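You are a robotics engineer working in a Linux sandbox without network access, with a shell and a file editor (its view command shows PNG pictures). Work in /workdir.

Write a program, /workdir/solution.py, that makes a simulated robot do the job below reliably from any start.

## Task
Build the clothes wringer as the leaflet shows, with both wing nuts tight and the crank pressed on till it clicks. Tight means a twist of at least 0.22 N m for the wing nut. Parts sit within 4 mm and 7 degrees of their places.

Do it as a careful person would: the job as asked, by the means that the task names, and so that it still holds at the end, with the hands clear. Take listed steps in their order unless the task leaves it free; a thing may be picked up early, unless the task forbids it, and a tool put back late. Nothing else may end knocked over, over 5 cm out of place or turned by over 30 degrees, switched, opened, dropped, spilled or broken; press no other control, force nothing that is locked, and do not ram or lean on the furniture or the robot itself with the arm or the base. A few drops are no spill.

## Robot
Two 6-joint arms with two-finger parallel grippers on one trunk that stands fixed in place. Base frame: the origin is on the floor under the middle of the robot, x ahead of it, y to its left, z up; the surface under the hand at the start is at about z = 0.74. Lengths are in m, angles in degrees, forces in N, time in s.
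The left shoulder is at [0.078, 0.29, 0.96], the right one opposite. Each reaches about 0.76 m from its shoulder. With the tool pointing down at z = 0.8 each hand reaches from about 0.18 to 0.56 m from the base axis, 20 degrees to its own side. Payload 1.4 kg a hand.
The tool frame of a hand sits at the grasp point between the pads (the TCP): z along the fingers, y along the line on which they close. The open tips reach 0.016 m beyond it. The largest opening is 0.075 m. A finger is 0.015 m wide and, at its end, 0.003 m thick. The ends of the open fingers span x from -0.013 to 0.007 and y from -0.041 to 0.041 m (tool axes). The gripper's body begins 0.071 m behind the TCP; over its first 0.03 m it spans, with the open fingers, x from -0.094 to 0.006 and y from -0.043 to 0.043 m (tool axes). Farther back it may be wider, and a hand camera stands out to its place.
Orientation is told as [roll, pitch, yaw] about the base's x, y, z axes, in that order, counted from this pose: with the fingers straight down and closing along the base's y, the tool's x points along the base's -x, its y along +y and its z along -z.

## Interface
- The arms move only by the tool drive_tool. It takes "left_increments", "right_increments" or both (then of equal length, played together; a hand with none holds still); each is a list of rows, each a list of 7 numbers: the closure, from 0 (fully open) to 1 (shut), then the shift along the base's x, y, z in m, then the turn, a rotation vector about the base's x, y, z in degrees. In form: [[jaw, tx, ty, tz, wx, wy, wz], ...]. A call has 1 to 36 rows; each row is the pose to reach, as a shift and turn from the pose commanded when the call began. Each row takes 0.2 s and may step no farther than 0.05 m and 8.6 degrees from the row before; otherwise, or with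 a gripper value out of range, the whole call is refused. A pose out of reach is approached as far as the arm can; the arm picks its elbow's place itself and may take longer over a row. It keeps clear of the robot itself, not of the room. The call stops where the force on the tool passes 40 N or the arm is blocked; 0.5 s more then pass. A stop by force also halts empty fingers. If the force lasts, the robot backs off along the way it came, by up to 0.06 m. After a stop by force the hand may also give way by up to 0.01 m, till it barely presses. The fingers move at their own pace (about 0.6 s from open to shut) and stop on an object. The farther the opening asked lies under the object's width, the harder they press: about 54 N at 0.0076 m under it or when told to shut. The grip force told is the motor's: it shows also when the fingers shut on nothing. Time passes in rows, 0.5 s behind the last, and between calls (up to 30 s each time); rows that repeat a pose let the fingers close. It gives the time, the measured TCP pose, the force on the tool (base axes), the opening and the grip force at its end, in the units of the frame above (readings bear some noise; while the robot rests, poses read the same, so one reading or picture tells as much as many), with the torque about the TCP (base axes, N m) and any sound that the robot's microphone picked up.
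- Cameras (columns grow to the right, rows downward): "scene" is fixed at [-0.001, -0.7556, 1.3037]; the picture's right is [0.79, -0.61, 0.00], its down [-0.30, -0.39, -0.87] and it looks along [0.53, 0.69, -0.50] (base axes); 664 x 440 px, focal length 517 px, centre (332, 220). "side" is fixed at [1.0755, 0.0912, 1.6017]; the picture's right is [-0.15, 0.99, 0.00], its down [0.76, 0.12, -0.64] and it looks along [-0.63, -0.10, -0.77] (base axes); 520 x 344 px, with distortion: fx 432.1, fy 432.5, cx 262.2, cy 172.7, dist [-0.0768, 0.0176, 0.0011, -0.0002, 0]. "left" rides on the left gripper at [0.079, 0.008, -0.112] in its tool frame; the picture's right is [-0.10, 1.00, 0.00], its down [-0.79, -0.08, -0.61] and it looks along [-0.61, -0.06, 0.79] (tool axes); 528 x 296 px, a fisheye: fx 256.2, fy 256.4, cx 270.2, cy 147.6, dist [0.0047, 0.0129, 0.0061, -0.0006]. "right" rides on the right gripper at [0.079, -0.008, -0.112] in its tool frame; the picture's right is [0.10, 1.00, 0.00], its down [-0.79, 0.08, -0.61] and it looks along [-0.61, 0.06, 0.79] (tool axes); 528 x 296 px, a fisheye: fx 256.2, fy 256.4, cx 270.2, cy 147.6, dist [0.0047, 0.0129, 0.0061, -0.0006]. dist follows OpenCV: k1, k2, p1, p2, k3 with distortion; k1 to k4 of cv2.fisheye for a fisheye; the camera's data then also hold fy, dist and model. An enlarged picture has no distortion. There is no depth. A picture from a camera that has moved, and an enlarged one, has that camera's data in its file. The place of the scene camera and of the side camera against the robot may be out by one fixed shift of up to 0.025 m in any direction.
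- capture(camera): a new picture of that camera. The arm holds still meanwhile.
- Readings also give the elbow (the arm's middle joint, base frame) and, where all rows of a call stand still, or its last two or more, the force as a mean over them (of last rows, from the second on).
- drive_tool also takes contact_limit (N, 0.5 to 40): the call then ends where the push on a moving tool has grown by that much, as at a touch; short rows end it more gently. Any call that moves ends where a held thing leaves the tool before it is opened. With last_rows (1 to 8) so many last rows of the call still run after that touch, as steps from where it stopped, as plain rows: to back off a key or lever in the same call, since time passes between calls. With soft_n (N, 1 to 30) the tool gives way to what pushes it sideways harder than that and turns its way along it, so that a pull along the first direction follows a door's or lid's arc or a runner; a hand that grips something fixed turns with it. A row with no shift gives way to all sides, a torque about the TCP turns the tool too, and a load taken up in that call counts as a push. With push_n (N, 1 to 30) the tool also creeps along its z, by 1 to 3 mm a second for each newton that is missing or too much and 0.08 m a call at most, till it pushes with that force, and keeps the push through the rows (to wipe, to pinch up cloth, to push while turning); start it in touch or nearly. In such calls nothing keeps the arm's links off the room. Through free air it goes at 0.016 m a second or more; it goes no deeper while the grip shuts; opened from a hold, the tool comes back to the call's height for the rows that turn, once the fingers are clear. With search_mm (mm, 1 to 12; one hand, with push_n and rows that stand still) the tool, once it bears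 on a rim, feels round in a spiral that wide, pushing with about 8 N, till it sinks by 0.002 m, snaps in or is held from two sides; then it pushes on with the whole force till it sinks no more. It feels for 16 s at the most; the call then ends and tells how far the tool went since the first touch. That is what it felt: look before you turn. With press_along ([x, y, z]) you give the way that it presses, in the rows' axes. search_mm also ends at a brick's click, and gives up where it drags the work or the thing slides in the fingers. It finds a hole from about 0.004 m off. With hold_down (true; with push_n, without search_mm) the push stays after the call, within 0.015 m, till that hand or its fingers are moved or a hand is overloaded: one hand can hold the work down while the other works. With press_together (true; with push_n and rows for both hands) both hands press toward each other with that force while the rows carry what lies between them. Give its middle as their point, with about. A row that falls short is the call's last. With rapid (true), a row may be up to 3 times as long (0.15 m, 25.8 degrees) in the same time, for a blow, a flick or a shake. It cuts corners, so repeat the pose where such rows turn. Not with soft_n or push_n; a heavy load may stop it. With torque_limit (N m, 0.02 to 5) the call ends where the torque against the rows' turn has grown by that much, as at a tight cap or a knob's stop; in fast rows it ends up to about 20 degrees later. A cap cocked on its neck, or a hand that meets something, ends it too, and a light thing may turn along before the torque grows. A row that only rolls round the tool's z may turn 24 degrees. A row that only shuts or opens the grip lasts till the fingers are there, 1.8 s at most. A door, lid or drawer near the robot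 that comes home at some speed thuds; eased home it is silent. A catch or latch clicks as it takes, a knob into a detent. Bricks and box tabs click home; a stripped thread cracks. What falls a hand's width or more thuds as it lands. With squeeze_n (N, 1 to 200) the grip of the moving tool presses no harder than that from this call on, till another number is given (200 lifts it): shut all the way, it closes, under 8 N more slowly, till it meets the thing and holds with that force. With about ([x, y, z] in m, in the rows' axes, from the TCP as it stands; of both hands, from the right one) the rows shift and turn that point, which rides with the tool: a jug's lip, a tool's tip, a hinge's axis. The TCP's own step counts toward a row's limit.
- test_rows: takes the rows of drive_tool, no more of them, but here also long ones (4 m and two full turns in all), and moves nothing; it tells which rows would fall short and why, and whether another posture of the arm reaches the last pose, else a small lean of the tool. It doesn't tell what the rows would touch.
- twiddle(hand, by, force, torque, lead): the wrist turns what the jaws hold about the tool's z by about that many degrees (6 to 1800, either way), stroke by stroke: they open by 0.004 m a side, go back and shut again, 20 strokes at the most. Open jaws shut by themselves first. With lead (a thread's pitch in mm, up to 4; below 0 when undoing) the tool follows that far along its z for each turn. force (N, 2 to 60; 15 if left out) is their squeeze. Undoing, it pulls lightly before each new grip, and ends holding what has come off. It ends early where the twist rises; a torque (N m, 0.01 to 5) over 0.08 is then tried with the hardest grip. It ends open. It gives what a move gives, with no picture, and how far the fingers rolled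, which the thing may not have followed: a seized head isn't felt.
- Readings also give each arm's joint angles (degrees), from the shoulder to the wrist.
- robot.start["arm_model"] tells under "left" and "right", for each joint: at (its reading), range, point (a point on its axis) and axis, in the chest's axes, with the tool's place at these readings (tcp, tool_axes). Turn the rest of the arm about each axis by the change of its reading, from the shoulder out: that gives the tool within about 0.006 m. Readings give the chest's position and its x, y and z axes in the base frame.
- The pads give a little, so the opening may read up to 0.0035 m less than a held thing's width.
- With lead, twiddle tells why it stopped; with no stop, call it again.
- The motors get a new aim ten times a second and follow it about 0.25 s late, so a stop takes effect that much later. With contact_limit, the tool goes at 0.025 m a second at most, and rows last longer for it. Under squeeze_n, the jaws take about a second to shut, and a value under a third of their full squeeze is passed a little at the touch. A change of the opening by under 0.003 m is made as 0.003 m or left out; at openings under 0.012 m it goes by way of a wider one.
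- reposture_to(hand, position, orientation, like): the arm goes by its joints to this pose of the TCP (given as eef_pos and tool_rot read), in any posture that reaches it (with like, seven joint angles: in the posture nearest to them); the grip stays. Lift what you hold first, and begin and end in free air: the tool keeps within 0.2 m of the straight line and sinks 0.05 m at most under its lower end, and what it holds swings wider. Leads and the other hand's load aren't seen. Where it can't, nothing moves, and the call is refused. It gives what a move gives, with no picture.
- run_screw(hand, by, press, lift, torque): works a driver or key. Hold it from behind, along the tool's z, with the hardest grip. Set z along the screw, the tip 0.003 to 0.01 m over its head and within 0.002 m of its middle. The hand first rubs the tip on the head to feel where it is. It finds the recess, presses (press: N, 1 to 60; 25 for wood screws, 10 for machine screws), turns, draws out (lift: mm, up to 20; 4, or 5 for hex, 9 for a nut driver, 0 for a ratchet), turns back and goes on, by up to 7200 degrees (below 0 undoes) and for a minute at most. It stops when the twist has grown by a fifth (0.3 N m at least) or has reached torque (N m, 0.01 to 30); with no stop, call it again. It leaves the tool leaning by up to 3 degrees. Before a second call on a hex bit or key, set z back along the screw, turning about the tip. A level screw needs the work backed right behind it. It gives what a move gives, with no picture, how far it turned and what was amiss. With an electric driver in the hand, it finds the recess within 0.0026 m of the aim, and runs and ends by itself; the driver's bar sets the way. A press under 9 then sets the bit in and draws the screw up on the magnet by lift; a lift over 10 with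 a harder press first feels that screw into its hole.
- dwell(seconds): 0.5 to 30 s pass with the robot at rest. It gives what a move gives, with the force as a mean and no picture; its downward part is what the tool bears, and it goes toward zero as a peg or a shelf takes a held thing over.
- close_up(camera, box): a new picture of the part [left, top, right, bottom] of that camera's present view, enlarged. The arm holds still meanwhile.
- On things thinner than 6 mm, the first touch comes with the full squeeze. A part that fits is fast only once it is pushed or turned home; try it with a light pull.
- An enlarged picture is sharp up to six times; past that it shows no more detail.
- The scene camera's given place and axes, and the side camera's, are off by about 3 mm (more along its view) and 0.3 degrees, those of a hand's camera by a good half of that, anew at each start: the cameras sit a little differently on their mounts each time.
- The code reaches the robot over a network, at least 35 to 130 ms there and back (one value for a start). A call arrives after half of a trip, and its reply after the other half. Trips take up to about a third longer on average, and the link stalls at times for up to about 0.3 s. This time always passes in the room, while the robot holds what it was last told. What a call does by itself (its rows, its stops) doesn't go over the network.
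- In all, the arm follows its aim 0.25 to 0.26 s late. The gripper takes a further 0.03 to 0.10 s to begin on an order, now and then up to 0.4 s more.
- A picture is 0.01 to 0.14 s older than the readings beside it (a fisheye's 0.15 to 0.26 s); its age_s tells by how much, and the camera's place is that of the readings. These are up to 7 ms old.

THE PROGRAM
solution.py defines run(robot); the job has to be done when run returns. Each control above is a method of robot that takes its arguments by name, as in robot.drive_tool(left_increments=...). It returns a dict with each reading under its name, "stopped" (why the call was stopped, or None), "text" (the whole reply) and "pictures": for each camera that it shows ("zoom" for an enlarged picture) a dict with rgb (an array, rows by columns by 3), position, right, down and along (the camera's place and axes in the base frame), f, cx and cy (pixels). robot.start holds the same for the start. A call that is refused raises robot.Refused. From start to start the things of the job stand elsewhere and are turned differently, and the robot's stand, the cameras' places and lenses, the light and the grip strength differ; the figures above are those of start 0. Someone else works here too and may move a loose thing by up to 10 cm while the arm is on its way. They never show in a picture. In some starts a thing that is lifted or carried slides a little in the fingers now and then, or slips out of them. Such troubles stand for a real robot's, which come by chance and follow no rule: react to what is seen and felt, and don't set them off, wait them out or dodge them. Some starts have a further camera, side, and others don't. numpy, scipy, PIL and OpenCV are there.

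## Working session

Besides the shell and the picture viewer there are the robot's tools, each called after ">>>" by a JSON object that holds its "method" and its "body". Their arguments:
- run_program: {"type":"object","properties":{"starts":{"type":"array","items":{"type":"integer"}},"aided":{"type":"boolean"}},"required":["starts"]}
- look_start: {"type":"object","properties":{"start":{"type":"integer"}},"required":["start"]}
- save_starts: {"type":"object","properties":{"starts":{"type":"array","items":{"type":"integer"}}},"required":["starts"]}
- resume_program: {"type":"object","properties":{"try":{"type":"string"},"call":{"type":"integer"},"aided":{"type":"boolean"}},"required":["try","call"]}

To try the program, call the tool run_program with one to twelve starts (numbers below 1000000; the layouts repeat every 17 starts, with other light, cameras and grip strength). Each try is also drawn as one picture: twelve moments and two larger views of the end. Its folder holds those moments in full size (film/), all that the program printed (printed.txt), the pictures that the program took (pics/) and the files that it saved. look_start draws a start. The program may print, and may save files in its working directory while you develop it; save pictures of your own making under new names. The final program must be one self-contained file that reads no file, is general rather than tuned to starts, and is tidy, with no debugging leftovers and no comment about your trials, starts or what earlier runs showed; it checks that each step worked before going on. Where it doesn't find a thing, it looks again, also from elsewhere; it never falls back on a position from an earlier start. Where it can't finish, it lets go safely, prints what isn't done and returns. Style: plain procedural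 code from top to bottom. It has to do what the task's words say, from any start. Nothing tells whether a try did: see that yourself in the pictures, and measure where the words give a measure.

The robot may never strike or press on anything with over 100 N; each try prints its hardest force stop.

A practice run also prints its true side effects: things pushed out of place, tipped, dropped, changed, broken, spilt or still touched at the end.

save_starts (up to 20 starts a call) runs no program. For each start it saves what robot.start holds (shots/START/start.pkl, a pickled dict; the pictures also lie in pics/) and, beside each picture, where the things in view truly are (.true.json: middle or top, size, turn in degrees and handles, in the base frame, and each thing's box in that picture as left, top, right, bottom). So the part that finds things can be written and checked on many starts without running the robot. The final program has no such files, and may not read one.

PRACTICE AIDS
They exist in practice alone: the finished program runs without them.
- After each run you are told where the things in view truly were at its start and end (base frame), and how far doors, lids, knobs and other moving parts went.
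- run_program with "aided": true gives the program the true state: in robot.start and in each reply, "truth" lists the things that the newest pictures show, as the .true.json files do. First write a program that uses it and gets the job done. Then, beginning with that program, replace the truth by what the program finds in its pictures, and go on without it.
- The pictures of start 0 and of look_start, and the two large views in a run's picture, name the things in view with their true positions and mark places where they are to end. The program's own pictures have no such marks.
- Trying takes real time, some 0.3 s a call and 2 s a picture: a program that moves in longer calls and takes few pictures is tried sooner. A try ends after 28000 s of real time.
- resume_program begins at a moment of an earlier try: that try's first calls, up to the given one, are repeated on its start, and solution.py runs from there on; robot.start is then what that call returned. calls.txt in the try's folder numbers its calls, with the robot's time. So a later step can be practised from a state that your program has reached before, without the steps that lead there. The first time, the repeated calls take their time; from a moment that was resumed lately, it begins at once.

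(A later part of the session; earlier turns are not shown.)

```bash
cd /workdir; cat dev/build.py dev/hook.py dev/hook2.py dev/fake.py dev/lg.sh dev/ov.py
```

```text
import sys,glob
# usage: build.py final | [experiment.py] [resume-checkpoint]
src=''.join(open(f).read() for f in sorted(glob.glob('/workdir/src/*.py')))
args=sys.argv[1:]
if args!=['final']:
    src+=open('/workdir/dev/hook.py').read()+open('/workdir/dev/hook2.py').read()
    ck=[a for a in args if ':' in a];R=None
    if ck:
        run,n=ck[0].split(':');R=glob.glob('/workdir/runs/%s*/st/*%04d.pkl'%(run,int(n)));R=sorted(R)[-1];print(R)
    src+=f'RESUME={R!r}\n'
    for a in args:
        if a.endswith('.py'): src+=open('/workdir/dev/'+a).read()
compile(src,'solution.py','exec');open('/workdir/solution.py','w').write(src)


# ================= DEV HOOK (not part of the final program)
import sys, os, pickle, time, io, json, traceback
np.set_printoptions(suppress=True, precision=2, linewidth=200)
DEV = SimpleNamespace(calls=0, t=0.0, n=0, pending=None, truth={}, t0=time.time(), quiet=False)
_NAMED = {id(m): k for k, m in {**MODELS, 'FRAME': FRAME, 'HAND': HAND, 'CAMERA': CAMERA, 'STAND': STAND, 'WRIST': WRIST, 'FOREARM': FOREARM, 'LEAFLET': LEAFLET, 'F1': FINGERS[1], 'F-1': FINGERS[-1]}.items()}
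_BYNAME = {**MODELS, 'FRAME': FRAME, 'HAND': HAND, 'CAMERA': CAMERA, 'STAND': STAND, 'WRIST': WRIST, 'FOREARM': FOREARM, 'LEAFLET': LEAFLET, 'F1': FINGERS[1], 'F-1': FINGERS[-1]}
class _P(pickle.Pickler):
    def persistent_id(self, o):
        if isinstance(o, Proxy): return 'robot'
        if isinstance(o, np.ndarray) and o.ndim == 3 and o.dtype == np.float32: return 'none'
        if isinstance(o, np.ndarray) and o.shape == (296, 528, 3): return 'lens'
        return _NAMED.get(id(o))
class _U(pickle.Unpickler):
    def persistent_load(self, k): return np.zeros((296, 528, 3), np.uint8) if k == 'lens' else _BYNAME.get(k)
def dump(o, f):
    with open(f, 'wb') as h: _P(h).dump(o)
def undump(f): return _U(open(f, 'rb')).load()
def restore(f):
    d = undump(f); vars(cell).clear(); vars(cell).update(d['cell'])
    for a in cell.arms: vars(a).setdefault('tried', []); vars(a).setdefault('thrusts', []); vars(a).setdefault('sent', a.command)
    for t in cell.things: vars(t).setdefault('borne', 0.0); vars(t).setdefault('spins', np.zeros(12))
    vars(cell).setdefault('sounds', '')
    vars(cell).setdefault('last_seen', np.array([.35, 0, .76]))
    for v in d.get('views', []):
        v.tones = cv2.GaussianBlur(np.log(v.rgb.astype(np.float32) + 25), (0, 0), 0.7); v.responses = {}
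    return d
def fresh_seats():
    old = cell.seats; cell.seats = leaflet_seats()
    for a, b in zip(old, cell.seats): vars(b).update({k: v for k, v in vars(a).items() if k in ('part', 'done', 'goal', 'height', 'aside')})
def log(*a): print(f'[{DEV.calls} {DEV.t:.0f}s]', *a)
def mm(v): return np.round(np.asarray(v) * 1e3, 1)
def rel(a, b):
    s, w = difference(a, b); return f'{mm(s)} {np.round(w, 1)}'
class Proxy:
    def __init__(s, r): s.r = r; s.start = r.start; s.Refused = r.Refused
    def __getattr__(s, name):
        def f(**k):
            r = getattr(s.r, name)(**k); DEV.calls += 1; DEV.t = r.get('time_s', DEV.t); DEV.reply = r
            if r.get('truth'): DEV.truth = r['truth']
            if r.get('stopped'): log('STOPPED', r['stopped'])
            for line in r.get('text', '').split('\n'):
                if any(w in line.lower() for w in ('sound', 'heard', 'click', 'thud', 'crack')): log('SOUND', line[:200])
            return r
        return f
def draw(view, bodies, text=''):
    im = view.rgb[:, :, ::-1].copy()
    for k, (m, p) in enumerate(bodies):
        i = visible_edges(view, m, p, [b for j, b in enumerate(bodies) if j != k], most=700)
        for u, v in project(view, apply(p, m.points[i])): cv2.circle(im, (int(u * 16), int(v * 16)), 10, ((0, 255, 255), (255, 0, 255), (255, 255, 0), (0, 255, 0))[k % 4], -1, cv2.LINE_AA, 4)
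    cv2.putText(im, text, (3, im.shape[0] - 6), 0, .5, (0, 0, 255), 1)
    return im
def flush_view():
    if DEV.pending is not None:
        n, view = DEV.pending; DEV.pending = None
        cv2.imwrite(f'ov/{n:04d}.jpg', draw(view, bodies_of(cell.things), f'{n} {view.arm.name}'), [1, 88])
def _wrap(name, before=None, after=None):
    if name not in globals(): return
    f = globals()[name]
    def g(*a, **k):
        if before: before(*a, **k)
        r = f(*a, **k)
        if after: after(r, *a, **k)
        return r
    globals()[name] = g
def _snapped(view, *a, **k):
    DEV.pending = (DEV.calls, view); dump(dict(cell=vars(cell), views=[view]), f'st/{DEV.calls:04d}.pkl')
def _fitted(fit, view, thing, *a, **k):
    if not DEV.quiet: log(' fit', view.arm.name[0], thing.kind, f'{fit.score:.2f} n{fit.count:.0f} x{fit.twist @ fit.weight @ fit.twist:.0f} e{fit.evidence:.0f}' + ('' if fit.doubt is cell.doubt else ' BOLD'), mm(fit.twist[:3]), np.round(np.degrees(fit.twist[3:]), 1))
def checkpoint(tag):
    flush_view(); dump(dict(cell=vars(cell), calls=DEV.calls), f'st/ck{DEV.calls:04d}.pkl'); log('== CK', tag, f'wall {time.time() - DEV.t0:.0f} cpu {time.process_time():.0f}')
def hooks():
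    _wrap('snap', lambda *a, **k: flush_view(), _snapped)
    _wrap('drive', lambda *a, **k: flush_view())
    _wrap('fit_in', None, _fitted)
    _wrap('settle', None, lambda r, arm, target, *a, **k: log(' settle', arm.name[0], rel(true_pose(arm), target)))
    if 'more_hooks' in globals(): more_hooks()
_run = globals().get('run')
def run(robot):
    sys.stdout = open('out.txt', 'w', buffering=1); os.makedirs('ov', exist_ok=True); os.makedirs('st', exist_ok=True)
    hooks(); robot = Proxy(robot)
    try:
        if RESUME:
            d = restore(RESUME); cell.robot = robot; fresh_seats(); DEV.calls = d.get('calls') or int(RESUME[-8:-4])
        globals().get('experiment', _run)(robot)
    except Exception:
        traceback.print_exc(file=sys.stdout)
    flush_view(); log('END', f'wall {time.time() - DEV.t0:.0f} cpu {time.process_time():.0f}')
def say(T):
    z=T[:3,2];return f'tilt{np.degrees(np.arccos(-z[2])):.0f} yaw{np.degrees(np.arctan2(z[1],z[0])):.0f}'
def inF(T): return mm(apply(inverse(cell.frame.pose),T if T.shape==(3,) else T[:3,3]))
def tilt_of(thing,seat):
    return np.round(min((difference(inverse(cell.frame.pose)@place_of(thing),seat.place@y)[1] for y in symmetries(thing.kind)),key=np.linalg.norm),1)
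def vs_truth(thing):
    T=DEV.truth if isinstance(DEV.truth,list) else DEV.truth.get('things',[])
    C=[np.array(t['centre']) for t in T if t['name'].split()[-1]==thing.kind.split()[-1]];F=[np.array(t['centre']) for t in T if 'frame' in t['name']]
    if F: DEV.F=F[0]
    if not C or not hasattr(DEV,'F'): return ''
    m=middle_of(thing)-middle_of(cell.frame)+DEV.F;return 'err'+str(mm(min((m-c for c in C),key=np.linalg.norm)))
def more_hooks():
    _wrap('take',lambda arm,thing,grip:log('TAKE',arm.name[0],thing.kind,inF(middle_of(thing)),f'w{grip.widths[0]*1e3:.0f}',say(place_of(thing)@grip.poses[0]),mm(apply(grip.poses[0],PAD_SPOT))),
          lambda r,arm,thing,grip:log(' took',f'{arm.width*1e3:.1f}',vs_truth(thing),rel(inverse(thing.pose),grip.poses[0])))
    _wrap('set_down',lambda arm,thing,place:log('SETDOWN',inF(place),say(place@inverse(thing.pose))))
    _wrap('pass_on',lambda arm,thing,place,grip:log('PASS',mm(place[:3,3]),difference(place,np.eye(4))[1],say(place@inverse(thing.pose))))
    _wrap('insert',lambda arm,thing,seat:log('INSERT',arm.name[0],thing.kind,mm(seat.place[:3,3]),f'h{seat.height*1e3:.0f}',say(cell.frame.pose@seat.goal@inverse(thing.pose))),
          lambda r,arm,thing,seat,*a:log(' ended at',mm(thing.pose[:3,3]),difference(thing.pose,np.eye(4))[1]))
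    _wrap('measure',None,lambda r,cams,thing,seat,level,*a:cams and log(' M',''.join(c.name[0] for c in cams),'' if thing.kind in r else 'UNSEEN','' if 'frame' in r else 'NOFRAME',f'L{level*1e3:.0f}',inF(place_of(thing)),tilt_of(thing,seat),'v',np.round([vagueness(seat,doubt_against_frame(thing,p)) for p in site_points(seat,level)],1),vs_truth(thing),'F',np.round(thing.holder.force) if thing.holder in cell.arms else ''))
    _wrap('survey',None,lambda r:(log('survey lacks',[k for k in SMALL_PARTS+LARGE_PARTS+('parts board',) if lacking(k)]),checkpoint('survey')))
    _wrap('fill',None,lambda r,seat:checkpoint(seat.kind))
    _wrap('swing',None,lambda r,arm,nut,h,**k:arm.opening==0 and log('  swing',round(h),round(heading_of(arm),1),mm(arm.width),arm.force,arm.torque))
    _wrap('stroke',lambda arm,nut,end:log(' STROKE',mm(nut.pose[:3,3]),round(yaw_of(place_of(nut))),rel(true_pose(arm),swing_pose(nut,heading_of(arm))),round(heading_of(arm))))
    _wrap('sits',None,lambda r,seat,cams:log(' sits',r,mm(offsets(seat.part,seat,0)).tolist()))
    _wrap('push',None,lambda r,arm,f:log('  push',arm.name[0],np.round(np.linalg.norm(f)),inF(apply(true_pose(arm),FINGERTIPS)),arm.force))
    _wrap('touch',None,lambda r,arm,*a:log('TOUCH',arm.name[0],say(true_pose(arm)),inF(apply(true_pose(arm),FINGERTIPS))))
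    for name in ('search','recover','put_away','find_shaft'): _wrap(name,lambda *a,name=name:log(name.upper()))
    _wrap('drive',None,_driven)
    _wrap('start_thread',None,lambda r,arm,*a:log(' caught',r,arm.force,arm.torque))
def _driven(r,arm,commands,*a,**k):
    if os.path.isdir('st') and not r:
        caller=[f.name for f in traceback.extract_stack(limit=7) if f.name in('settle','follow')]
        if caller and len(commands)>2:
            with open('sag.txt','a') as h: print(caller[-1],arm.side,sum(t.borne for t in held_by(arm)),*np.round(np.r_[arm.joints,joints_for(arm,arm.command),arm.play,arm.sag],3),file=h)
# fake.py CKFILE [first last] : kinematic dry run of the planner from a checkpoint
import sys;sys.path.insert(0,'/workdir/dev')
from tools import *
g=everything();globals().update(g)
def f_drive(arm,commands,pace=.04,**o):
    motor=arm.joints;n=0
    for a,b in zip([arm.command]+list(commands),commands):
        l,an=gap(a,b);n+=int(max(l/pace,an/min(7.5,400*pace)))+1
    for j in joints_for(arm,np.array(commands))-arm.sag: motor=motor.clip(j-LAG,j+LAG)
    follow_play(arm,commands);arm.command=commands[-1]
    if leeway(motor)<-1: log('  !! leeway',motor)
    arm.joints=motor;arm.reading=tool_at(arm,motor);arm.width=arm.opening if arm.opening>0 else FK.width
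    DEV.calls+=1;DEV.t+=.2*n+.7
FK=SimpleNamespace(width=0)
g['drive']=f_drive
def f_snap(arm,*a): DEV.calls+=1;DEV.t+=.5;return SimpleNamespace(arm=arm)
g['find_spin']=lambda *a:None;g['snap']=f_snap;g['observe']=lambda *a,**k:True;g['checkpoint']=lambda t:log('==',t,f'cpu {time.process_time():.0f}')
g['more_hooks']()
_t=g['take']
def f_take(arm,thing,grip,*a,**k): FK.width=grip.widths[0];return _t(arm,thing,grip,*a,**k)
g['take']=f_take
class FR:
    class Refused(Exception): pass
def f_tighten(seat): seat.done=True
g['tighten']=lambda s:None;g['sits']=lambda *a:True;g['slide_on']=lambda *a:True;g['push']=lambda *a:setattr(cell,'sounds','snap'*(a[0].side<0));g['regain_frame']=lambda:None;g['start_thread']=lambda *a:True
_r=restore
def restore(f):
    d=_r(f);cell.robot=FR;return d
if __name__=='__main__':
    f=sys.argv[1];f=f if '/' in f else f'/workdir/ck/{f}.pkl'
    restore(f);cell.seats=leaflet_seats()
    a,b=(map(int,sys.argv[2:4]) if len(sys.argv)>3 else (0,17))
    for k,seat in enumerate(cell.seats[:b]):
        if k<a:
            th=[t for t in held_by(None) if t.kind==seat.kind][0];th.holder,th.pose,seat.part=cell.frame,seat.place,th;seat.done=True
        else:
            try: g['fill'](seat)
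            except Exception: traceback.print_exc(limit=-3,file=sys.stdout);dump(dict(cell=vars(cell)),'/tmp/fail.pkl');break
#!/bin/bash
# lg.sh [run] [pattern to drop]
d=$(ls -d /workdir/runs/${1}* | tail -1); echo $d; grep -v -E '^\s+(~|\^|r = f|File "solution.py", line [0-9]+, in (g|run|experiment)$|globals)' $d/out.txt | grep -v -E "${2:-XXXX}" | sed -E 's/ +/ /g; s/\[ /[/g; s/ \]/]/g; s/File "solution.py", //'
# ov.py RUN ncols scale n n1-n2 ... (prefix r: raw picture; f: film) -> v/s.png
import sys;sys.path.insert(0,'/workdir/dev')
from tools import *
d=rundir(sys.argv[1] if sys.argv[1]!='last' else '');nc=int(sys.argv[2]);sc=float(sys.argv[3]);ims=[];G=None
have=sorted(int(os.path.basename(f)[:4]) for f in glob.glob(d+'/ov/*.jpg'))
for a in sys.argv[4:]:
    if a[0]=='f': ims.append(cv2.imread(sorted(glob.glob(d+'/film/*'))[int(a[1:])]));continue
    raw=a[0]=='r';a=a.lstrip('r');lo,hi=(map(int,a.split('-')) if '-' in a else (int(a),int(a)))
    for n in have:
        if lo<=n<=hi:
            if raw:
                G=G or everything();im=G['undump'](d+'/st/%04d.pkl'%n)['views'][0].rgb[:,:,::-1].copy();cv2.putText(im,str(n),(3,14),0,.5,(0,0,255),1)
            else: im=cv2.imread(d+'/ov/%04d.jpg'%n)
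            ims.append(im)
tile([cv2.resize(i,None,fx=sc,fy=sc,interpolation=cv2.INTER_AREA if sc<1 else cv2.INTER_CUBIC) for i in ims],nc)
```

```bash
cd /workdir; cat src/60_sight.py src/65_search.py src/70_survey.py
```

```text
# ---------------------------------------------------------------- looking with the hands' cameras

GOOD_FIT = 0.42


def in_lens(arm, point):
    """Where the hand's fisheye shows a point, and whether that is within its picture."""
    local = apply(inverse(true_pose(arm) @ arm.mount), point)
    pixel = (arm.lens['cx'], arm.lens['cy']) + arm.lens['f'] * np.arctan2(np.hypot(*local[:2]), local[2]) * unit(local[:2])
    return pixel, ((pixel > 0) & (pixel < arm.lens['rgb'].shape[1::-1])).all()


def snap(arm, point, radius):
    """An enlarged picture of what lies within the radius of a point."""
    distance = np.linalg.norm(point - apply(true_pose(arm), arm.mount[:3, 3]))
    half = np.clip(arm.lens['f'] * np.arctan2(radius, distance), 25, 145)
    middle = in_lens(arm, point)[0].clip(half, np.array(arm.lens['rgb'].shape[1::-1]) - half)
    box = [int(edge) for edge in (*(middle - half), *(middle + half))]
    view = make_view(cell.robot.close_up(camera=arm.name, box=box)['pictures']['zoom'])
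    view.arm, view.reading, view.width, view.other_arm = arm, arm.reading, arm.width, arm_bodies(other_arm(arm))
    age_errors()
    update_view(view)
    return view


def update_view(view):
    tool = true_pose(view.arm, view.reading)
    view.pose = tool @ view.arm.mount
    view.screens = [(model, tool @ offset) for model, offset in gripper(view.width)[:3]] + view.other_arm


def find_fingers(arm):
    """Corrects the camera's place on the hand from where it shows the fingers."""
    view = snap(arm, apply(true_pose(arm), -0.015 * Z), 0.06)
    view.pose, view.screens = arm.mount, [(HAND, np.eye(4))]
    fit = refine([view], gripper(arm.width)[:2], arm.mount[:3, 3], spread_of(2 * MM, 0.15), (14, 8, 4, 3))
    if fit.score > 0.3:
        arm.mount = inverse(fit.motion) @ arm.mount


def effects_on(thing, pivot):
    """How the filter's errors shift a thing's point and turn the thing."""
    effects = np.zeros((6, len(cell.errors)))
    if cell.frame in (thing, thing.holder):
        effects[:, FRAME_ERRORS] = carried(cell.frame.pose, pivot)
    elif thing.holder is not None:
        effects[:, thing.holder.errors] = error_effects(thing.holder, thing.holder.joints, pivot)
    if thing is cell.subject:
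        effects[:, SUBJECT_ERRORS] = carried(place_of(thing) @ pose(thing.model.centre), pivot)
    return effects


def doubt_against_frame(thing, pivot):
    effects = effects_on(thing, pivot) - effects_on(cell.frame, pivot)
    return effects @ cell.doubt @ effects.T


def take_up(thing, shift, degrees):
    """Makes the thing the subject, its pose in doubt by so much along and about the base's axes."""
    cell.subject = thing
    set_doubt(SUBJECT_ERRORS, spread_of(shift, degrees, place_of(thing)[:3, :3].T))


def upset(thing):
    """What the filter's doubt grows by if the frame has slid on the table, or the subject has been shifted."""
    extra = np.zeros_like(cell.doubt)
    if thing is cell.frame:
        extra[FRAME_ERRORS, FRAME_ERRORS] = spread_of((8 * MM, 8 * MM, 0.1 * MM), (0.02, 0.02, 2))
    else:
        extra[SUBJECT_ERRORS, SUBJECT_ERRORS] = spread_of(6 * MM, min(10, 0.3 / thing.model.size))
    return extra


def fit_in(view, thing, doubt):
    """Fits a thing to the view near its expected pose. The evidence weighs the edges met against the surprise."""
    place = place_of(thing)
    screens = bodies_of(other for other in cell.things if other is not thing)
    shown = visible_edges(view, thing.model, place, screens)
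    pivot = apply(place, thing.model.points[shown].mean(0) if len(shown) else thing.model.centre)
    effects = effects_on(thing, pivot)
    effects[:, view.arm.errors] -= error_effects(view.arm, joints_for(view.arm, view.reading), pivot)
    expected = effects @ doubt @ effects.T
    fit = register(view, (thing.model, place), pivot, 2 * expected + spread_of(0.7 * MM, 0.3), screens)
    shift, spin = difference(fit.motion @ pose(pivot), pose(pivot))
    depth = np.linalg.norm(pivot - view.pose[:3, 3])
    flaws = spread_of(depth * np.array([0.001, 0.001, 0.003]), 0.1 + 0.01 / thing.model.size, view.pose[:3, :3])
    fit.twist, fit.effects, fit.doubt = np.r_[shift, np.radians(spin)], effects, doubt
    fit.weight = np.linalg.solve(np.eye(6) + fit.information @ (flaws + expected), fit.information)
    fit.evidence = fit.count * (fit.score - GOOD_FIT + 0.05 * (thing.kind == 'spring')) - fit.twist @ fit.weight @ fit.twist / 3
    return fit


def learn(view, fit):
    """Updates the filter, and the poses that it looks after, with a fit."""
    linked = fit.doubt @ fit.effects.T
    cell.errors += linked @ fit.weight @ fit.twist
    cell.doubt = fit.doubt - linked @ fit.weight @ linked.T
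    cell.doubt = (cell.doubt + cell.doubt.T) / 2
    for body, errors, centre in ((cell.frame, FRAME_ERRORS, 0), (cell.subject, SUBJECT_ERRORS, 1)):
        if body is not None:
            pivot, twist = pose(centre * body.model.centre), cell.errors[errors]
            body.pose = body.pose @ pivot @ pose(twist[:3], rot(np.degrees(twist[3:]))) @ inverse(pivot)
        cell.errors[errors] = 0
    update_view(view)


def observe(view, thing, least=3):
    """Measures the frame or the subject in the view. Tells whether there was enough evidence of it."""
    fit = fit_in(view, thing, cell.doubt)
    if fit.count > 25 and (fit.score < 0.62 or fit.twist @ fit.weight @ fit.twist > 20):
        bolder = fit_in(view, thing, cell.doubt + upset(thing))
        bolder.evidence -= 6 + 0.06 * bolder.count
        fit = max(fit, bolder, key=lambda fit: fit.evidence)
    if fit.evidence > least:
        learn(view, fit)
    return fit.evidence > least


def directions(leans, bearings):
    """Unit vectors that lean from the vertical by so many degrees, toward each of the bearings."""
    return [rot(Z, bearing) @ rot(Y, lean) @ Z for lean in leans for bearing in bearings]


def facing(side):
    """A rotation whose z axis points against the side."""
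    return Rotation.align_vectors([-side], [Z])[0].as_matrix()


def look_from(arm, point, distance, sides, costs=None, avoid=()):
    """Moves the camera to see a point from one of the sides, the cheaper or else the earlier the better.

    Tells whether it could.
    """
    tools, merits = [], []
    for side, cost in zip(sides, np.linspace(0, 15, len(sides)) if costs is None else costs):
        for raised in (15, 5):
            tools += list(pose(point + distance * side, rot(side, np.arange(0, 360, 20)) @ facing(side) @ rot(X, -raised)))
            merits += [raised / 3 - cost] * 18
    tools = np.array(tools) @ inverse(arm.mount)
    joints = postures_for(arm, tools)
    merits += leeway(joints).clip(None, 12) - np.abs(joints - arm.joints).max(1) / 20 - np.abs(joints[:, 5]) / 15
    movers = gripper(arm.width) + [(thing.model, thing.pose) for thing in held_by(arm)]
    usable = np.flatnonzero((leeway(joints) > 2) & (height_of(movers, tools) > cell.table + 0.03))
    usable = usable[clearance(movers, tools[usable], surroundings(arm) + list(avoid), 0.025) > 0.02]
    for index in usable[np.argsort(-merits[usable])][:12]:
        postures = route(arm, tools[index]) if room_along(arm, joints[[index]])[0] > 0.018 else None
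        if postures is not None:
            travel(arm, tools[index], postures)
            return True
    return False


def blur_from(eye, point, thing, screens):
    """The 6 x 6 spread that a close picture of a point, taken from the eye, would leave in a thing's pose."""
    view = SimpleNamespace(pose=pose(eye, facing(unit(eye - point))), f=264 / 0.06 * np.linalg.norm(eye - point), cx=264, cy=264,
                           rgb=np.empty((528, 528, 0)), screens=screens)
    place, information = place_of(thing), inverse(spread_of(0.02, 10))
    index = visible_edges(view, thing.model, place, bodies_of(other for other in cell.things if other is not thing), most=150)
    if len(index):
        points = apply(place, thing.model.points[index])
        slopes = edge_slopes(view, points, edge_pixels(view, points, thing.model.tangents[index] @ place[:3, :3].T)[1], point)
        information += slopes.T @ slopes / 20
    return inverse(information)


# ---------------------------------------------------------------- finding things on the table

UPRIGHT = np.eye(3)
BOARD = 8 * MM
PLANKS = ('bridge', 'feed board')
LARGE_PARTS = ('drip pan', 'grey roller', 'cream roller', 'crank', *PLANKS)
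SMALL_PARTS = ('bottom bearing', 'tall bearing', 'pinned bearing', 'spring', 'wing nut')
TINTS = {'drip pan': (0, -150, -250, 35), 'grey roller': (-100, -150, -200, 20), 'cream roller': (100, -150, -200, 25),
         'crank': (0, 250, 0, -75), 'bridge': (0, 250, -250, -5), 'feed board': (0, -250, 250, 5)}


def turned(rotations, first, last, step):
    return [rot(Z, yaw) @ rotation for rotation in rotations for yaw in np.arange(first, last, step)]


def ways_to_lie(kind, toppled=False):
    """The rotations in which a kind of part may be found."""
    if kind == 'spring':
        return turned([UPRIGHT], 0, 360, 90) + turned([rot(X, lean) @ rot(Z, spin) for lean in (90, 58) for spin in (0, 120, 240)], 0, 360, 15)
    if kind == 'wing nut':
        return turned([UPRIGHT] + toppled * [rot(X, 180)], 0, 180, 12) + turned([rot(X, 90), rot(X, 112)], 0, 360, 12)
    if kind == 'crank':
        return turned([rot(Y, -90)] + toppled * [rot(Y, 90)], 0, 360, 10)
    if 'bearing' in kind:
        standing = turned([UPRIGHT], 0, 180, 12)
        leaning = [rot(Y, lean) @ rotation for lean in (20, -20) for rotation in standing]
        return standing + leaning + toppled * turned([rot(X, 180), rot(X, 90), rot(Y, 90)], 0, 360, 12)
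    if kind == 'parts board':
        return turned([UPRIGHT], -3 - 9 * toppled, 4 + 9 * toppled, 3)
    return turned([UPRIGHT], 0, 360, 4) if toppled else turned([UPRIGHT, rot(Z, 180)][:1 + (kind == 'grey roller')], 82, 99, 4)


def resting(kind, rotation, point, level):
    """The pose of a part that is turned so and rests at that level, its middle over the point."""
    model = FRAME if kind == 'frame' else MODELS[kind]
    middle = rotation @ model.centre
    return pose((point[0] - middle[0], point[1] - middle[1], level - (model.corners @ rotation[2]).min()), rotation)


def masked_responses(view, shrink, known):
    """The edge maps of the view, blank at known bodies; of large ones, on which parts may lie, only at their edges."""
    maps = responses(view, shrink).copy()
    mask = np.zeros(maps.shape[1:], np.uint8)
    for model, place in list(known) + view.screens:
        if model.size > 0.1:
            pixels = project(view, apply(place, model.points[visible_edges(view, model, place, most=3000)]))
            mask[tuple((pixels[:, ::-1] / shrink).astype(int).T)] = 1
        for corners in model.pieces if model.size <= 0.1 else ():
            points = apply(place, corners)
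            if apply(inverse(view.pose), points)[:, 2].min() > 0.02:
                cv2.fillConvexPoly(mask, cv2.convexHull(((project(view, points) + 0.5) / shrink).astype(np.int32)), 1)
    mask = cv2.dilate(mask, np.ones((2 * round(4 / shrink) + 1,) * 2))
    mask[[0, -1]] = mask[:, [0, -1]] = 1
    maps[:, mask > 0] = 0.1
    return maps


def scan(view, maps, shrink, model, place, offsets):
    """The best of the offsets from a pose for the model's edges, as (score, pose)."""
    index = visible_edges(view, model, place, most=120, anywhere=True)
    index = index[np.searchsorted(np.cumsum(model.lengths[index]), np.linspace(0.005, 0.995, 90) * model.lengths[index].sum())]
    points = apply(place, model.points[index])
    normals = edge_pixels(view, points, model.tangents[index] @ place[:3, :3].T)[1]
    ways = np.round(np.arctan2(normals[:, 1], normals[:, 0]) * 8 / np.pi).astype(int) % 8
    points = apply(inverse(view.pose), points).astype(np.float32)
    for some, kept in ((slice(2, None, 5), len(offsets) // 12 + 1), (slice(None), 1)):
        x, y, z = points[some].T[:, None] + (offsets @ view.pose[:3, :3]).astype(np.float32).T[:, :, None]
        scale = np.float32(view.f / shrink) / np.maximum(z, 0.02)
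        rows = (y * scale + (view.cy / shrink + 0.5)).astype(np.int32).clip(0, maps.shape[1] - 1)
        columns = (x * scale + (view.cx / shrink + 0.5)).astype(np.int32).clip(0, maps.shape[2] - 1)
        scores = maps[ways[some], rows, columns].mean(1)
        offsets, best = offsets[np.argsort(-scores)[:kept]], scores.max()
    return best, shifted(place, offsets[0])


def candidates(view, kind, rotations, level, low, high, known=(), count=6):
    """The likeliest poses of a kind of thing whose middle lies between two corners of the table's plane."""
    model = FRAME if kind == 'frame' else MODELS[kind]
    step, tile = (4 * MM, 0.12) if model.size > 0.1 else (1.6 * MM, 0.05)
    depth = np.linalg.norm(np.r_[(np.array(low) + high) / 2, level] - view.pose[:3, 3])
    shrink = int(np.clip(round(0.7 * step * view.f / depth), 1, 6))
    maps = masked_responses(view, shrink, known)
    steps = np.arange(-tile / 2, tile / 2, step)
    offsets = block(steps, steps, (0,))
    found = []
    for centre in block(*(np.arange(a + tile / 2, b + tile / 2, tile) for a, b in zip(low, high)), (level,)):
        if in_picture(view, project(view, centre), -0.4 * tile * view.f / depth):
            found += [scan(view, maps, shrink, model, resting(kind, rotation, centre, level), offsets) for rotation in rotations]
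    chosen = []
    for score, place in sorted(found, key=lambda entry: -entry[0]):
        alike = sum(np.linalg.norm(apply(place, model.centre) - apply(other, model.centre)) < 0.012 for other in chosen)
        if alike < 2 and len(chosen) < count:
            chosen.append(place)
    return chosen


def on_level(view, pixel, level):
    """The point at that height which a pixel shows."""
    ray = view.pose[:3, :3] @ ((pixel[0] - view.cx) / view.f, (pixel[1] - view.cy) / view.f, 1)
    return view.pose[:3, 3] + ray * (level - view.pose[2, 3]) / min(ray[2], -0.05)


def busy_spots(view, known, level):
    """The points at a level around which edges gather that no known body explains, the busiest first."""
    scale = view.f / np.linalg.norm(on_level(view, np.array(view.rgb.shape[1::-1]) / 2, level) - view.pose[:3, 3]) / 2
    maps = np.array([cv2.GaussianBlur(layer, (0, 0), 7 * MM * scale) for layer in masked_responses(view, 2, known)])
    busy = np.sort(maps, axis=0)[2:6].mean(0)
    rows, columns = np.nonzero((busy > 0.125) & (busy >= cv2.dilate(busy, np.ones((int(0.02 * scale) | 1,) * 2))))
    return [on_level(view, (2 * columns[k], 2 * rows[k]), level) for k in np.argsort(-busy[rows, columns])[:12]]


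def holes_seen(view, model, place):
    """Evidence from whether a plank's holes look dark; its straight edges alone could be those of any board."""
    evidence = 0.0
    for hole in model.holes:
        points = apply(place, np.vstack([hole, hole + block((-5, 5), (-5, 5), (0,)) * MM]))
        pixels = project(view, points)
        if in_picture(view, pixels).all() and not screened(view.screens, view.pose[:3, 3], points).any():
            inside, *around = (view.tones[round(row), round(column)].mean() for column, row in pixels)
            evidence += 100 * (np.clip(min(around) - inside, 0, 0.5) - 0.25)
    return evidence


def tint_seen(view, kind, place, known):
    """Evidence from a large part's colour: how much lighter, redder and yellower than a plain grey it is."""
    line = block((0,), (-25, -35, -45), (-54.5,)) if kind == 'crank' else block((0,), range(-80, 81, 20), (5,))
    points = apply(place, line * MM)
    pixels = project(view, points)
    pixels = pixels[in_picture(view, pixels) & ~screened(known + view.screens, view.pose[:3, 3], points)]
    if kind not in TINTS or not len(pixels):
        return 0.0
    red, green, blue = np.median([view.tones[round(row), round(column)] for column, row in pixels], axis=0)
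    return np.clip(np.dot(TINTS[kind], (green - 5.3, red - green, green - blue, 1)), -50, 50)


def weigh(views, kind, place, known, in_line=True):
    """Fits a supposed part to the views, one after the other, and sums up the evidence for it.

    In line means that the pose already matches the first view.
    """
    model = MODELS[kind]
    spread = spread_of(5 * MM, (6, 6, 8)) if model.size < 0.1 else spread_of((8 * MM, 8 * MM, 2 * MM), (0.5, 0.5, 2))
    find = SimpleNamespace(kind=kind, evidence=0.0, score=0.0, sightings=0)
    for view in views:
        slack, pivot = spread + spread_of(1.5 * MM, 0.5), apply(place, model.centre)
        if in_line and view is views[0]:
            fit = refine([view], [(model, place)], pivot, slack, (8, 6, 4, 3), known)
        else:
            fit = register(view, (model, place), pivot, slack + spread_of(model.size / 60, 0), known, tries=2)
        if fit.count > 12:
            find.evidence += (fit.count * (fit.score - 0.4) + holes_seen(view, model, fit.motion @ place)
                              + tint_seen(view, kind, fit.motion @ place, known))
            if fit.score > GOOD_FIT:
                place, spread = fit.motion @ place, inverse(inverse(slack) + fit.information)
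                find.score, find.sightings = max(find.score, fit.score), find.sightings + 1
        if not find.sightings:
            break
    find.place, find.middle = place, apply(place, model.centre)
    return find


def lacking(kind):
    return 1 + (kind in SMALL_PARTS or kind == 'feed board') - sum(thing.kind == kind for thing in cell.things)


def overlap(first, second):
    """Whether one of two bodies has matter deep within the other's bounds."""
    for (model, place), (other, other_place) in ((first, second), (second, first)):
        cores = apply(inverse(other_place) @ place, 0.7 * model.outline + 0.3 * model.centre)
        if (distances(other, cores, 0.0) < -1.5 * MM).mean() > 0.02 or np.linalg.norm(cores.mean(0) - other.centre) < 0.012:
            return True
    return False


def accept(finds):
    """Takes the best find at each place for true, as far as such parts are lacking."""
    taken = parts_known()
    for find in sorted(finds, key=lambda find: -find.evidence):
        body = MODELS[find.kind], find.place
        if find.evidence > 6 and find.score > 0.5 and not any(overlap(body, other) for other in taken):
            taken.append(body)
            if lacking(find.kind):
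                cell.things.append(make_thing(find.kind, find.place))


def parts_known(but=None):
    return bodies_of(thing for thing in cell.things if thing.kind != 'parts board' and thing is not but)


def find_large_parts(areas, kinds, reach, toppled=False):
    """Looks within reach of the middles of some areas, a list of (middle, views).

    The planks come last: when other parts are known, their straight edges mislead less.
    """
    for some in ([kind for kind in kinds if kind not in PLANKS], [kind for kind in kinds if kind in PLANKS]):
        known, finds = parts_known(), []
        for kind in filter(lacking, some):
            level = cell.table + BOARD * (0 if kind == 'parts board' else 1 + (kind in PLANKS))
            for middle, views in areas:
                finds += [weigh([view] + [other for other in views if other is not view], kind, place, known)
                          for view in views for place in candidates(view, kind, ways_to_lie(kind, toppled), level,
                                                                    middle[:2] - reach, middle[:2] + reach, known)]
        accept(finds)


def find_small_parts(views, kinds, toppled=False):
    known, finds = parts_known(), []
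    steps = np.arange(-15, 16, 1.5) * MM
    for view in views:
        maps = masked_responses(view, 3, known)
        for spot in busy_spots(view, known, cell.table + 0.02) if any(map(lacking, kinds)) else ():
            if any(find.score > 0.62 and find.sightings > 1 and np.linalg.norm(find.middle - spot) < 0.02 for find in finds):
                continue
            for kind in filter(lacking, kinds):
                scans = [scan(view, maps, 3, MODELS[kind], resting(kind, rotation, spot, cell.table + 0.006), block(steps, steps, (0,)))
                         for rotation in ways_to_lie(kind, toppled)]
                finds += [weigh([view] + [other for other in views if other is not view], kind, place, known)
                          for score, place in sorted(scans, key=lambda entry: -entry[0])[:3] if score > 0.3]
    accept(finds)


def frame_in(view, yaws):
    """The best pose and score of the frame in a view of the whole table."""
    places = candidates(view, 'frame', turned([UPRIGHT], *yaws), cell.table, (0.25, -0.36), (0.85, 0.36))
    fits = [refine([view], [(FRAME, place)], apply(place, FRAME.centre), spread_of(0.015, (0.3, 0.3, 4)), (6, 4, 3))
            for place in places]
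    return max(((fit.motion @ place, fit.score) for fit, place in zip(fits, places)), key=lambda entry: entry[1])


def in_frame(*point):
    return apply(cell.frame.pose, point)


def sight_frame(arm, bearing, leans=(50, 60, 40)):
    """Measures the frame, and with it the arm, from a good way off."""
    middle = in_frame(0, 0.04 * arm.side, 0.09)
    bearings = 180 - arm.side * (bearing + np.array([0, -15, 15, -30]))
    return look_from(arm, middle, 0.36, directions(leans, bearings)) and observe(snap(arm, middle, 0.17), cell.frame, 25)


def find_frame():
    """Finds the frame roughly with a fixed camera, then exactly with both hands' cameras."""
    cell.frame = make_thing('frame', np.eye(4))
    cameras = [name for name in ('scene', 'side') if name in cell.robot.start['pictures']]
    for camera, yaws in [('scene', (-18, 19, 6))] + [(name, (-90, 90, 6)) for name in cameras]:
        height, width = cell.robot.start['pictures'][camera]['rgb'].shape[:2]
        view = make_view(cell.robot.close_up(camera=camera, box=[0, 0, width, height])['pictures']['zoom'])
        place, score = frame_in(view, yaws)
        if score > 0.5:
            put_frame(place, 0.025)
            cell.things = [cell.frame]
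        for arm in cell.arms:
            park(arm)
        if score > 0.5 and all([calibrate(arm) for arm in cell.arms]):
            cell.table = cell.frame.pose[2, 3]
            cell.fixtures.append((LEAFLET, cell.frame.pose))
            return
    raise RuntimeError('the frame was not found')


def regain_frame():
    """Measures the frame from afar, and finds it anew if it has been moved."""
    for arm in sorted(cell.arms, key=lambda arm: len(held_by(arm))):
        for bearing in (30, 0):
            if look_from(arm, in_frame(0, 0, 0.09), 0.42, directions((45, 55, 35), 180 - arm.side * (bearing + np.array([0, -15, 15])))):
                view = snap(arm, in_frame(0, 0, 0.09), 0.24)
                if observe(view, cell.frame, 14):
                    return
                place, score = frame_in(view, (yaw_of(cell.frame.pose) - 24, yaw_of(cell.frame.pose) + 25, 6))
                believed = cell.frame.pose
                put_frame(place, 6 * MM)
                if observe(view, cell.frame, 14):
                    return
                cell.frame.pose = believed
        park(arm)
    raise RuntimeError('the frame was not found again')


def put_frame(place, doubt):
    cell.frame.pose = pose((*place[:2, 3], cell.table), rot(Z, yaw_of(place)))
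    set_doubt(FRAME_ERRORS, spread_of((doubt, doubt, doubt / 8), (0.05, 0.05, 1)))


def yaw_of(place):
    return np.degrees(np.arctan2(place[1, 0], place[0, 0]))


def calibrate(arm):
    set_jaws(arm, OPENING)
    find_fingers(arm)
    seen = sum(sight_frame(arm, bearing) for bearing in (50, 5))
    park(arm)
    return seen > 0


def views_of(arm, point, distance, radius, leans, bearing):
    """A list with one view of a point from above, or an empty one if the camera can't get there."""
    if not look_from(arm, point, distance, directions(leans, 180 - arm.side * (bearing + np.array([0, -20, 20, -45, 45, 80])))):
        return []
    view = snap(arm, point, radius)
    observe(view, cell.frame, 8)
    return [view]


def survey():
    """Finds the loose parts, which are laid out beside the frame and before it."""
    beside, before = [], []
    for arm in cell.arms:
        beside.append(views_of(arm, in_frame(-0.08, 0.31 * arm.side, 0.02), 0.47, 0.25, (35, 45, 25), 10)
                      + views_of(arm, in_frame(-0.17, 0.29 * arm.side, 0.02), 0.34, 0.17, (20, 30, 10), -10))
        before += views_of(arm, in_frame(-0.17, 0.12 * arm.side, 0.02), 0.3, 0.115, (20, 30, 10), 30)
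        before += views_of(arm, in_frame(-0.17, 0, 0.02), 0.3, 0.115, (30, 20, 40), 50)
        park(arm)
    for view in sum(beside, before):
        update_view(view)
    find_large_parts([(in_frame(-0.165, 0, 0), before)], ['parts board'], 0.06)
    find_large_parts([(in_frame(-0.07, 0.32 * arm.side, 0), views) for arm, views in zip(cell.arms, beside)], LARGE_PARTS, 0.17)
    find_small_parts(before, SMALL_PARTS)
    cell.last_seen = in_frame(-0.17, 0, 0)
    search(cell.last_seen)


def forget_gone(views):
    """Forgets the loose parts that the views should show but don't."""
    for thing in held_by(None):
        if thing.kind in SMALL_PARTS + LARGE_PARTS:
            others = bodies_of(other for other in cell.things if other is not thing)
            middle = apply(thing.pose, thing.model.centre)
            showing = [view for view in views if in_picture(view, project(view, middle), 60)
                       and not screened(others + view.screens, view.pose[:3, 3], middle[None])[0]]
            if len(showing) > 1 and not any(weigh([view], thing.kind, thing.pose, others, False).sightings for view in showing):
                forget(thing)


def forget(thing):
    cell.things = [other for other in cell.things if other is not thing]
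    cell.subject = None


def search(near):
    """Looks for the parts that are lacking, from a point outward, over all the table in reach."""
    spots = block(np.arange(0.27, 0.7, 0.14), np.arange(-0.56, 0.6, 0.16), (cell.table + 0.02,))
    spots = spots[np.argsort(np.linalg.norm(spots - near, axis=1))]
    for spot in [np.r_[near[:2], cell.table + 0.02], *spots]:
        small, large = (list(filter(lacking, kinds)) for kinds in (SMALL_PARTS, LARGE_PARTS))
        if not small + large:
            break
        arm = min(cell.arms, key=lambda arm: np.linalg.norm(arm.foot - spot) + len(held_by(arm)))
        park(other_arm(arm))
        distance, radius = (0.3, 0.125) if small else (0.42, 0.23)
        views = views_of(arm, spot, distance, radius, (20, 30, 10, 45), -10) + views_of(arm, spot, distance, radius, (35, 45, 25), 50)
        forget_gone(views)
        for toppled in (False, True):
            find_small_parts(views, SMALL_PARTS, toppled)
        find_large_parts([(spot, views)], LARGE_PARTS, 0.17, True)
```

```bash
cd /workdir; sleep 200; for s in 0 6 8 15 2 7 9; do echo "--- $s"; grep -v -E ' (M|settle|took|ended|sits|push) ' /tmp/fake_$s.txt | tail -5 | cut -c1-200; done
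```

```text
--- 0
[491 819s] TAKE r crank [-175.8   86.8  150. ] w21 tilt63 yaw59 [  0.  -40.  -54.5]
[503 838s] INSERT r crank [   0.  -168.    89.2] h6 tilt63 yaw60
[525 874s] TOUCH l tilt65 yaw-80 [ -0.  134.7  50. ]
[533 892s] TOUCH r tilt65 yaw90 [  -0.  -186.7   89.3]
[537 898s] == crank cpu 180
--- 6
--- 8
--- 15
--- 2
  File "/workdir/dev/hook.py", line 63, in g
    r = f(*a, **k)
  File "/workdir/src/95_job.py", line 61, in fill
    raise RuntimeError(f'the {seat.kind} could not be fitted')
RuntimeError: the drip pan could not be fitted
--- 7
[278 447s] == spring cpu 93
[279 451s] TAKE r bridge [ -63.6 -347.9   22.3] w56 tilt40 yaw-1 [ 0. 60.  9.]
[288 463s] PASS [377.9 103.7 885.2] [ 46.7  -26.96 112.74] tilt57 yaw70
[290 469s] TAKE l bridge [-225.9  138.9  149.2] w12 tilt45 yaw-60 [-15.   0.   6.]
[302 487s] INSERT l bridge [  0.   0. 185.] h1 tilt90 yaw-0
--- 9grep: /tmp/fake_8.txt: No such file or directory
grep: /tmp/fake_15.txt: No such file or directory
grep: /tmp/fake_9.txt: No such file or directory
```

```bash
cd /workdir; head -30 /tmp/fake_2.txt | cut -c1-200; grep -E '^\[.*(TAKE|INSERT|PASS|SETDOWN|PUT)|^[a-z]' /tmp/fake_0.txt | cut -c1-150; ls -la ck
```

```text
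[0 0s] TAKE r drip pan [  -5.  -238.9   19.9] w1 tilt19 yaw-3 [49.6 60.  16. ]
[7 11s]  took 0.8  [ 0.  0. -0.] [-0.  0.  0.]
[9 13s] INSERT r drip pan [ 0.   0.  12.5] h1 tilt22 yaw63
[12 22s]  M r   L23 [-1.   0.3 44.2] [ 0.1 -9.9  0. ] v [2.4 2.4]  F [ 1. -0.  2.]
[14 26s]  M l   L23 [-1.   0.3 44.2] [ 0.1 -9.9  0. ] v [2.4 2.4]  F [ 1. -0.  2.]
[15 26s]  M l   L23 [-1.   0.3 44.2] [ 0.1 -9.9  0. ] v [2.4 2.4]  F [ 1. -0.  2.]
[18 30s]  M lr   L9 [-0.8 -0.  30.2] [ -0. -10.   0.] v [2.2 2.1]  F [ 1. -0.  2.]
[21 32s]  M lr   L1 [-0.8 -0.  22.2] [ -0. -10.   0.] v [2.2 2.2]  F [ 1. -0.  2.]
[26 39s]  M lr   L9 [-0.9  1.8 30.2] [ -0. -10.   0.] v [2.2 2.1]  F [ 1. -0.  2.]
[29 41s]  M lr   L1 [-0.9  1.8 22.2] [ -0. -10.   0.] v [2.2 2.2]  F [ 1. -0.  2.]
[34 48s]  M lr   L9 [ 0.9 -0.8 30.2] [ -0. -10.   0.] v [2.2 2.1]  F [ 1. -0.  2.]
[37 50s]  M lr   L1 [ 0.9 -0.8 22.2] [ -0. -10.   0.] v [2.2 2.2]  F [ 1. -0.  2.]
[42 57s]  M lr   L9 [-2.3 -1.  30.2] [ -0. -10.   0.] v [2.2 2.1]  F [ 1. -0.  2.]
[45 59s]  M lr   L1 [-2.2 -1.  22.2] [ -0. -10.   0.] v [2.2 2.2]  F [ 1. -0.  2.]
[50 66s]  M lr   L9 [-0.9  1.8 30.2] [ -0. -10.   0.] v [2.2 2.1]  F [ 1. -0.  2.]
[53 68s]  M lr   L1 [-0.9  1.8 22.2] [ -0. -10.   0.] v [2.2 2.2]  F [ 1. -0.  2.]
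drip pan: the drip pan does not go in
[55 71s] RECOVER
[60 77s] INSERT r drip pan [ 0.   0.  12.5] h1 tilt22 yaw63
[64 82s]  M r   L23 [-0.7 -0.1 44.2] [ -0. -10.  -0.] v [2.1 2. ]  F [ 1. -0.  2.]
[66 86s]  M l   L23 [-0.7 -0.1 44.2] [ -0. -10.  -0.] v [2.1 2. ]  F [ 1. -0.  2.]
[67 86s]  M l   L23 [-0.7 -0.1 44.2] [ -0. -10.  -0.] v [2.1 2. ]  F [ 1. -0.  2.]
[70 90s]  M lr   L9 [-0.8 -0.  30.2] [ -0. -10.   0.] v [2.2 2.1]  F [ 1. -0.  2.]
[73 93s]  M lr   L1 [-0.8 -0.  22.2] [ -0. -10.   0.] v [2.2 2.2]  F [ 1. -0.  2.]
[78 99s]  M lr   L9 [-0.9  1.8 30.2] [ -0. -10.   0.] v [2.2 2.1]  F [ 1. -0.  2.]
[81 102s]  M lr   L1 [-0.9  1.8 22.2] [ -0. -10.   0.] v [2.2 2.2]  F [ 1. -0.  2.]
[86 108s]  M lr   L9 [ 0.9 -0.8 30.2] [ -0. -10.   0.] v [2.2 2.1]  F [ 1. -0.  2.]
[89 111s]  M lr   L1 [ 0.9 -0.8 22.2] [ -0. -10.   0.] v [2.2 2.2]  F [ 1. -0.  2.]
[94 117s]  M lr   L9 [-2.3 -1.  30.2] [ -0. -10.   0.] v [2.2 2.1]  F [ 1. -0.  2.]
[97 120s]  M lr   L1 [-2.2 -1.  22.2] [ -0. -10.   0.] v [2.2 2.2]  F [ 1. -0.  2.]
[1 3s] TAKE r drip pan [  -1.  -237.    18.7] w1 tilt20 yaw2 [49.6 60.  16. ]
[10 16s] INSERT r drip pan [ 0.   0.  12.5] h1 tilt20 yaw90
[25 48s] TAKE l bottom bearing [-128.     2.7   15. ] w27 tilt32 yaw-84 [11.  0. 18.]
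[34 59s] INSERT l bottom bearing [  0. 126.  70.] h57 tilt30 yaw0
[50 88s] TAKE r bottom bearing [-224.5   30.4   17.7] w27 tilt40 yaw13 [11.  0. 18.]
[59 100s] INSERT r bottom bearing [   0. -126.   70.] h57 tilt40 yaw0
[75 127s] TAKE l grey roller [-63.2 218.4  27.7] w44 tilt0 yaw-177 [  0. -20.  -4.]
[84 139s] INSERT l grey roller [ 0.   0.  89.2] h1 tilt75 yaw0
[101 171s] TAKE l tall bearing [-135.   148.3   30.2] w27 tilt50 yaw0 [-11.   0.  37.]
[110 184s] INSERT l tall bearing [  0. 126.  90.] h1 tilt50 yaw0
[126 214s] TAKE r tall bearing [-155.9 -150.1   29.8] w27 tilt49 yaw35 [-4.  0. 37.]
[135 228s] INSERT r tall bearing [   0. -126.   90.] h1 tilt50 yaw0
[151 258s] TAKE l cream roller [-60.9 299.5  27.6] w44 tilt10 yaw0 [0. 0. 4.]
[160 274s] INSERT l cream roller [  0.    0.  134.2] h1 tilt31 yaw-19
[180 303s] TAKE l pinned bearing [-134.8   90.    23.7] w27 tilt50 yaw1 [11.  0. 16.]
[189 316s] INSERT l pinned bearing [  0. 126. 135.] h18 tilt50 yaw0
[205 341s] TAKE r pinned bearing [-134.8  -86.8   23.1] w27 tilt49 yaw-0 [-11.   0.  16.]
[214 353s] INSERT r pinned bearing [   0. -126.  135.] h18 tilt50 yaw0
[230 377s] TAKE l spring [-200.8   77.    23.6] w17 tilt29 yaw-84 [-0.1 -0.  31.7]
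[239 392s] INSERT l spring [  0. 126. 153.] h2 tilt30 yaw0
[255 418s] TAKE r spring [-237.5  -47.7   19.9] w17 tilt32 yaw98 [-0.1  0.  31.7]
[264 431s] INSERT r spring [   0. -126.  153.] h2 tilt30 yaw0
[280 462s] TAKE r bridge [ -18.1 -361.2   22.6] w56 tilt50 yaw-1 [ 0. 60.  9.]
[289 474s] PASS [376.3 102.1 885.5] [ 57.99 -15.54 140.  ] tilt63 yaw91
[291 480s] TAKE l bridge [-175.6   87.8  149.7] w12 tilt45 yaw-30 [-15.   0.   6.]
[303 499s] INSERT l bridge [  0.   0. 185.] h1 tilt90 yaw0
[319 528s] TAKE l wing nut [-204.3 -109.    17.9] w36 tilt50 yaw1 [ 0.   1.8 17.8]
[328 541s] INSERT l wing nut [-20.7 126.  198. ] h4 tilt50 yaw20
[343 564s] TAKE l wing nut [-197.9  143.6   15.5] w36 tilt40 yaw-85 [ 0.   1.8 17.8]
[352 578s] SETDOWN [-200.4   16.2    7.9] tilt50 yaw-0
[358 594s] TAKE r wing nut [-200.4   16.2   18.3] w36 tilt50 yaw-0 [ 0.   1.8 17.8]
[367 607s] INSERT r wing nut [  20.7 -126.   198. ] h4 tilt50 yaw60
[382 631s] TAKE l feed board [-63.1 376.4  25. ] w46 tilt40 yaw0 [0. 0. 7.]
[391 644s] PASS [296.9  -1.8 886.2] [-11.78  43.95  28.43] tilt57 yaw-100
[393 649s] TAKE r feed board [-256.6  -11.3  149.7] w10 tilt69 yaw98 [ -13. -131.    5.]
[405 667s] INSERT r feed board [56.5  0.  97. ] h9 tilt90 yaw60
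[423 698s] TAKE r feed board [ -60.4 -429.1   22.9] w46 tilt30 yaw1 [  0. -60.   7.]
[432 712s] PASS [296.9   1.8 886.2] [ 57.99 -15.54 140.  ] tilt52 yaw111
[434 717s] TAKE l feed board [-256.6  -11.6  149.9] w10 tilt45 yaw-30 [-10.  40.   5.]
[446 738s] INSERT l feed board [-56.5   0.   97. ] h1 tilt90 yaw0
[466 784s] TAKE r crank [-177.  -235.1   20. ] w21 tilt15 yaw9 [  0.  -40.  -54.5]
[475 795s] PASS [309.1  27.5 909. ] [-23.51 -40.73 -56.77] tilt48 yaw93
[477 798s] TAKE l crank [-256.6  -11.6  149.7] w21 tilt57 yaw-110 [0. 9. 0.]
[489 815s] PASS [380.  121.6 917. ] [0. 0. 0.] tilt40 yaw-90
[491 819s] TAKE r crank [-175.8   86.8  150. ] w21 tilt63 yaw59 [  0.  -40.  -54.5]
[503 838s] INSERT r crank [   0.  -168.    89.2] h6 tilt63 yaw60
total 1032
drwxr-xr-x  2 agent agent   4096 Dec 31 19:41 .
drwxr-xr-x 10 agent agent   4096 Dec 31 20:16 ..
-rw-r--r--  1 agent agent 163830 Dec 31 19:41 0.pkl
-rw-r--r--  1 agent agent 144657 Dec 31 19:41 15.pkl
-rw-r--r--  1 agent agent 144657 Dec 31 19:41 2.pkl
-rw-r--r--  1 agent agent 144657 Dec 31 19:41 6.pkl
-rw-r--r--  1 agent agent 144657 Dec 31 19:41 7.pkl
-rw-r--r--  1 agent agent 144657 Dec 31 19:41 8.pkl
-rw-r--r--  1 agent agent 144657 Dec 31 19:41 9.pkl
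```

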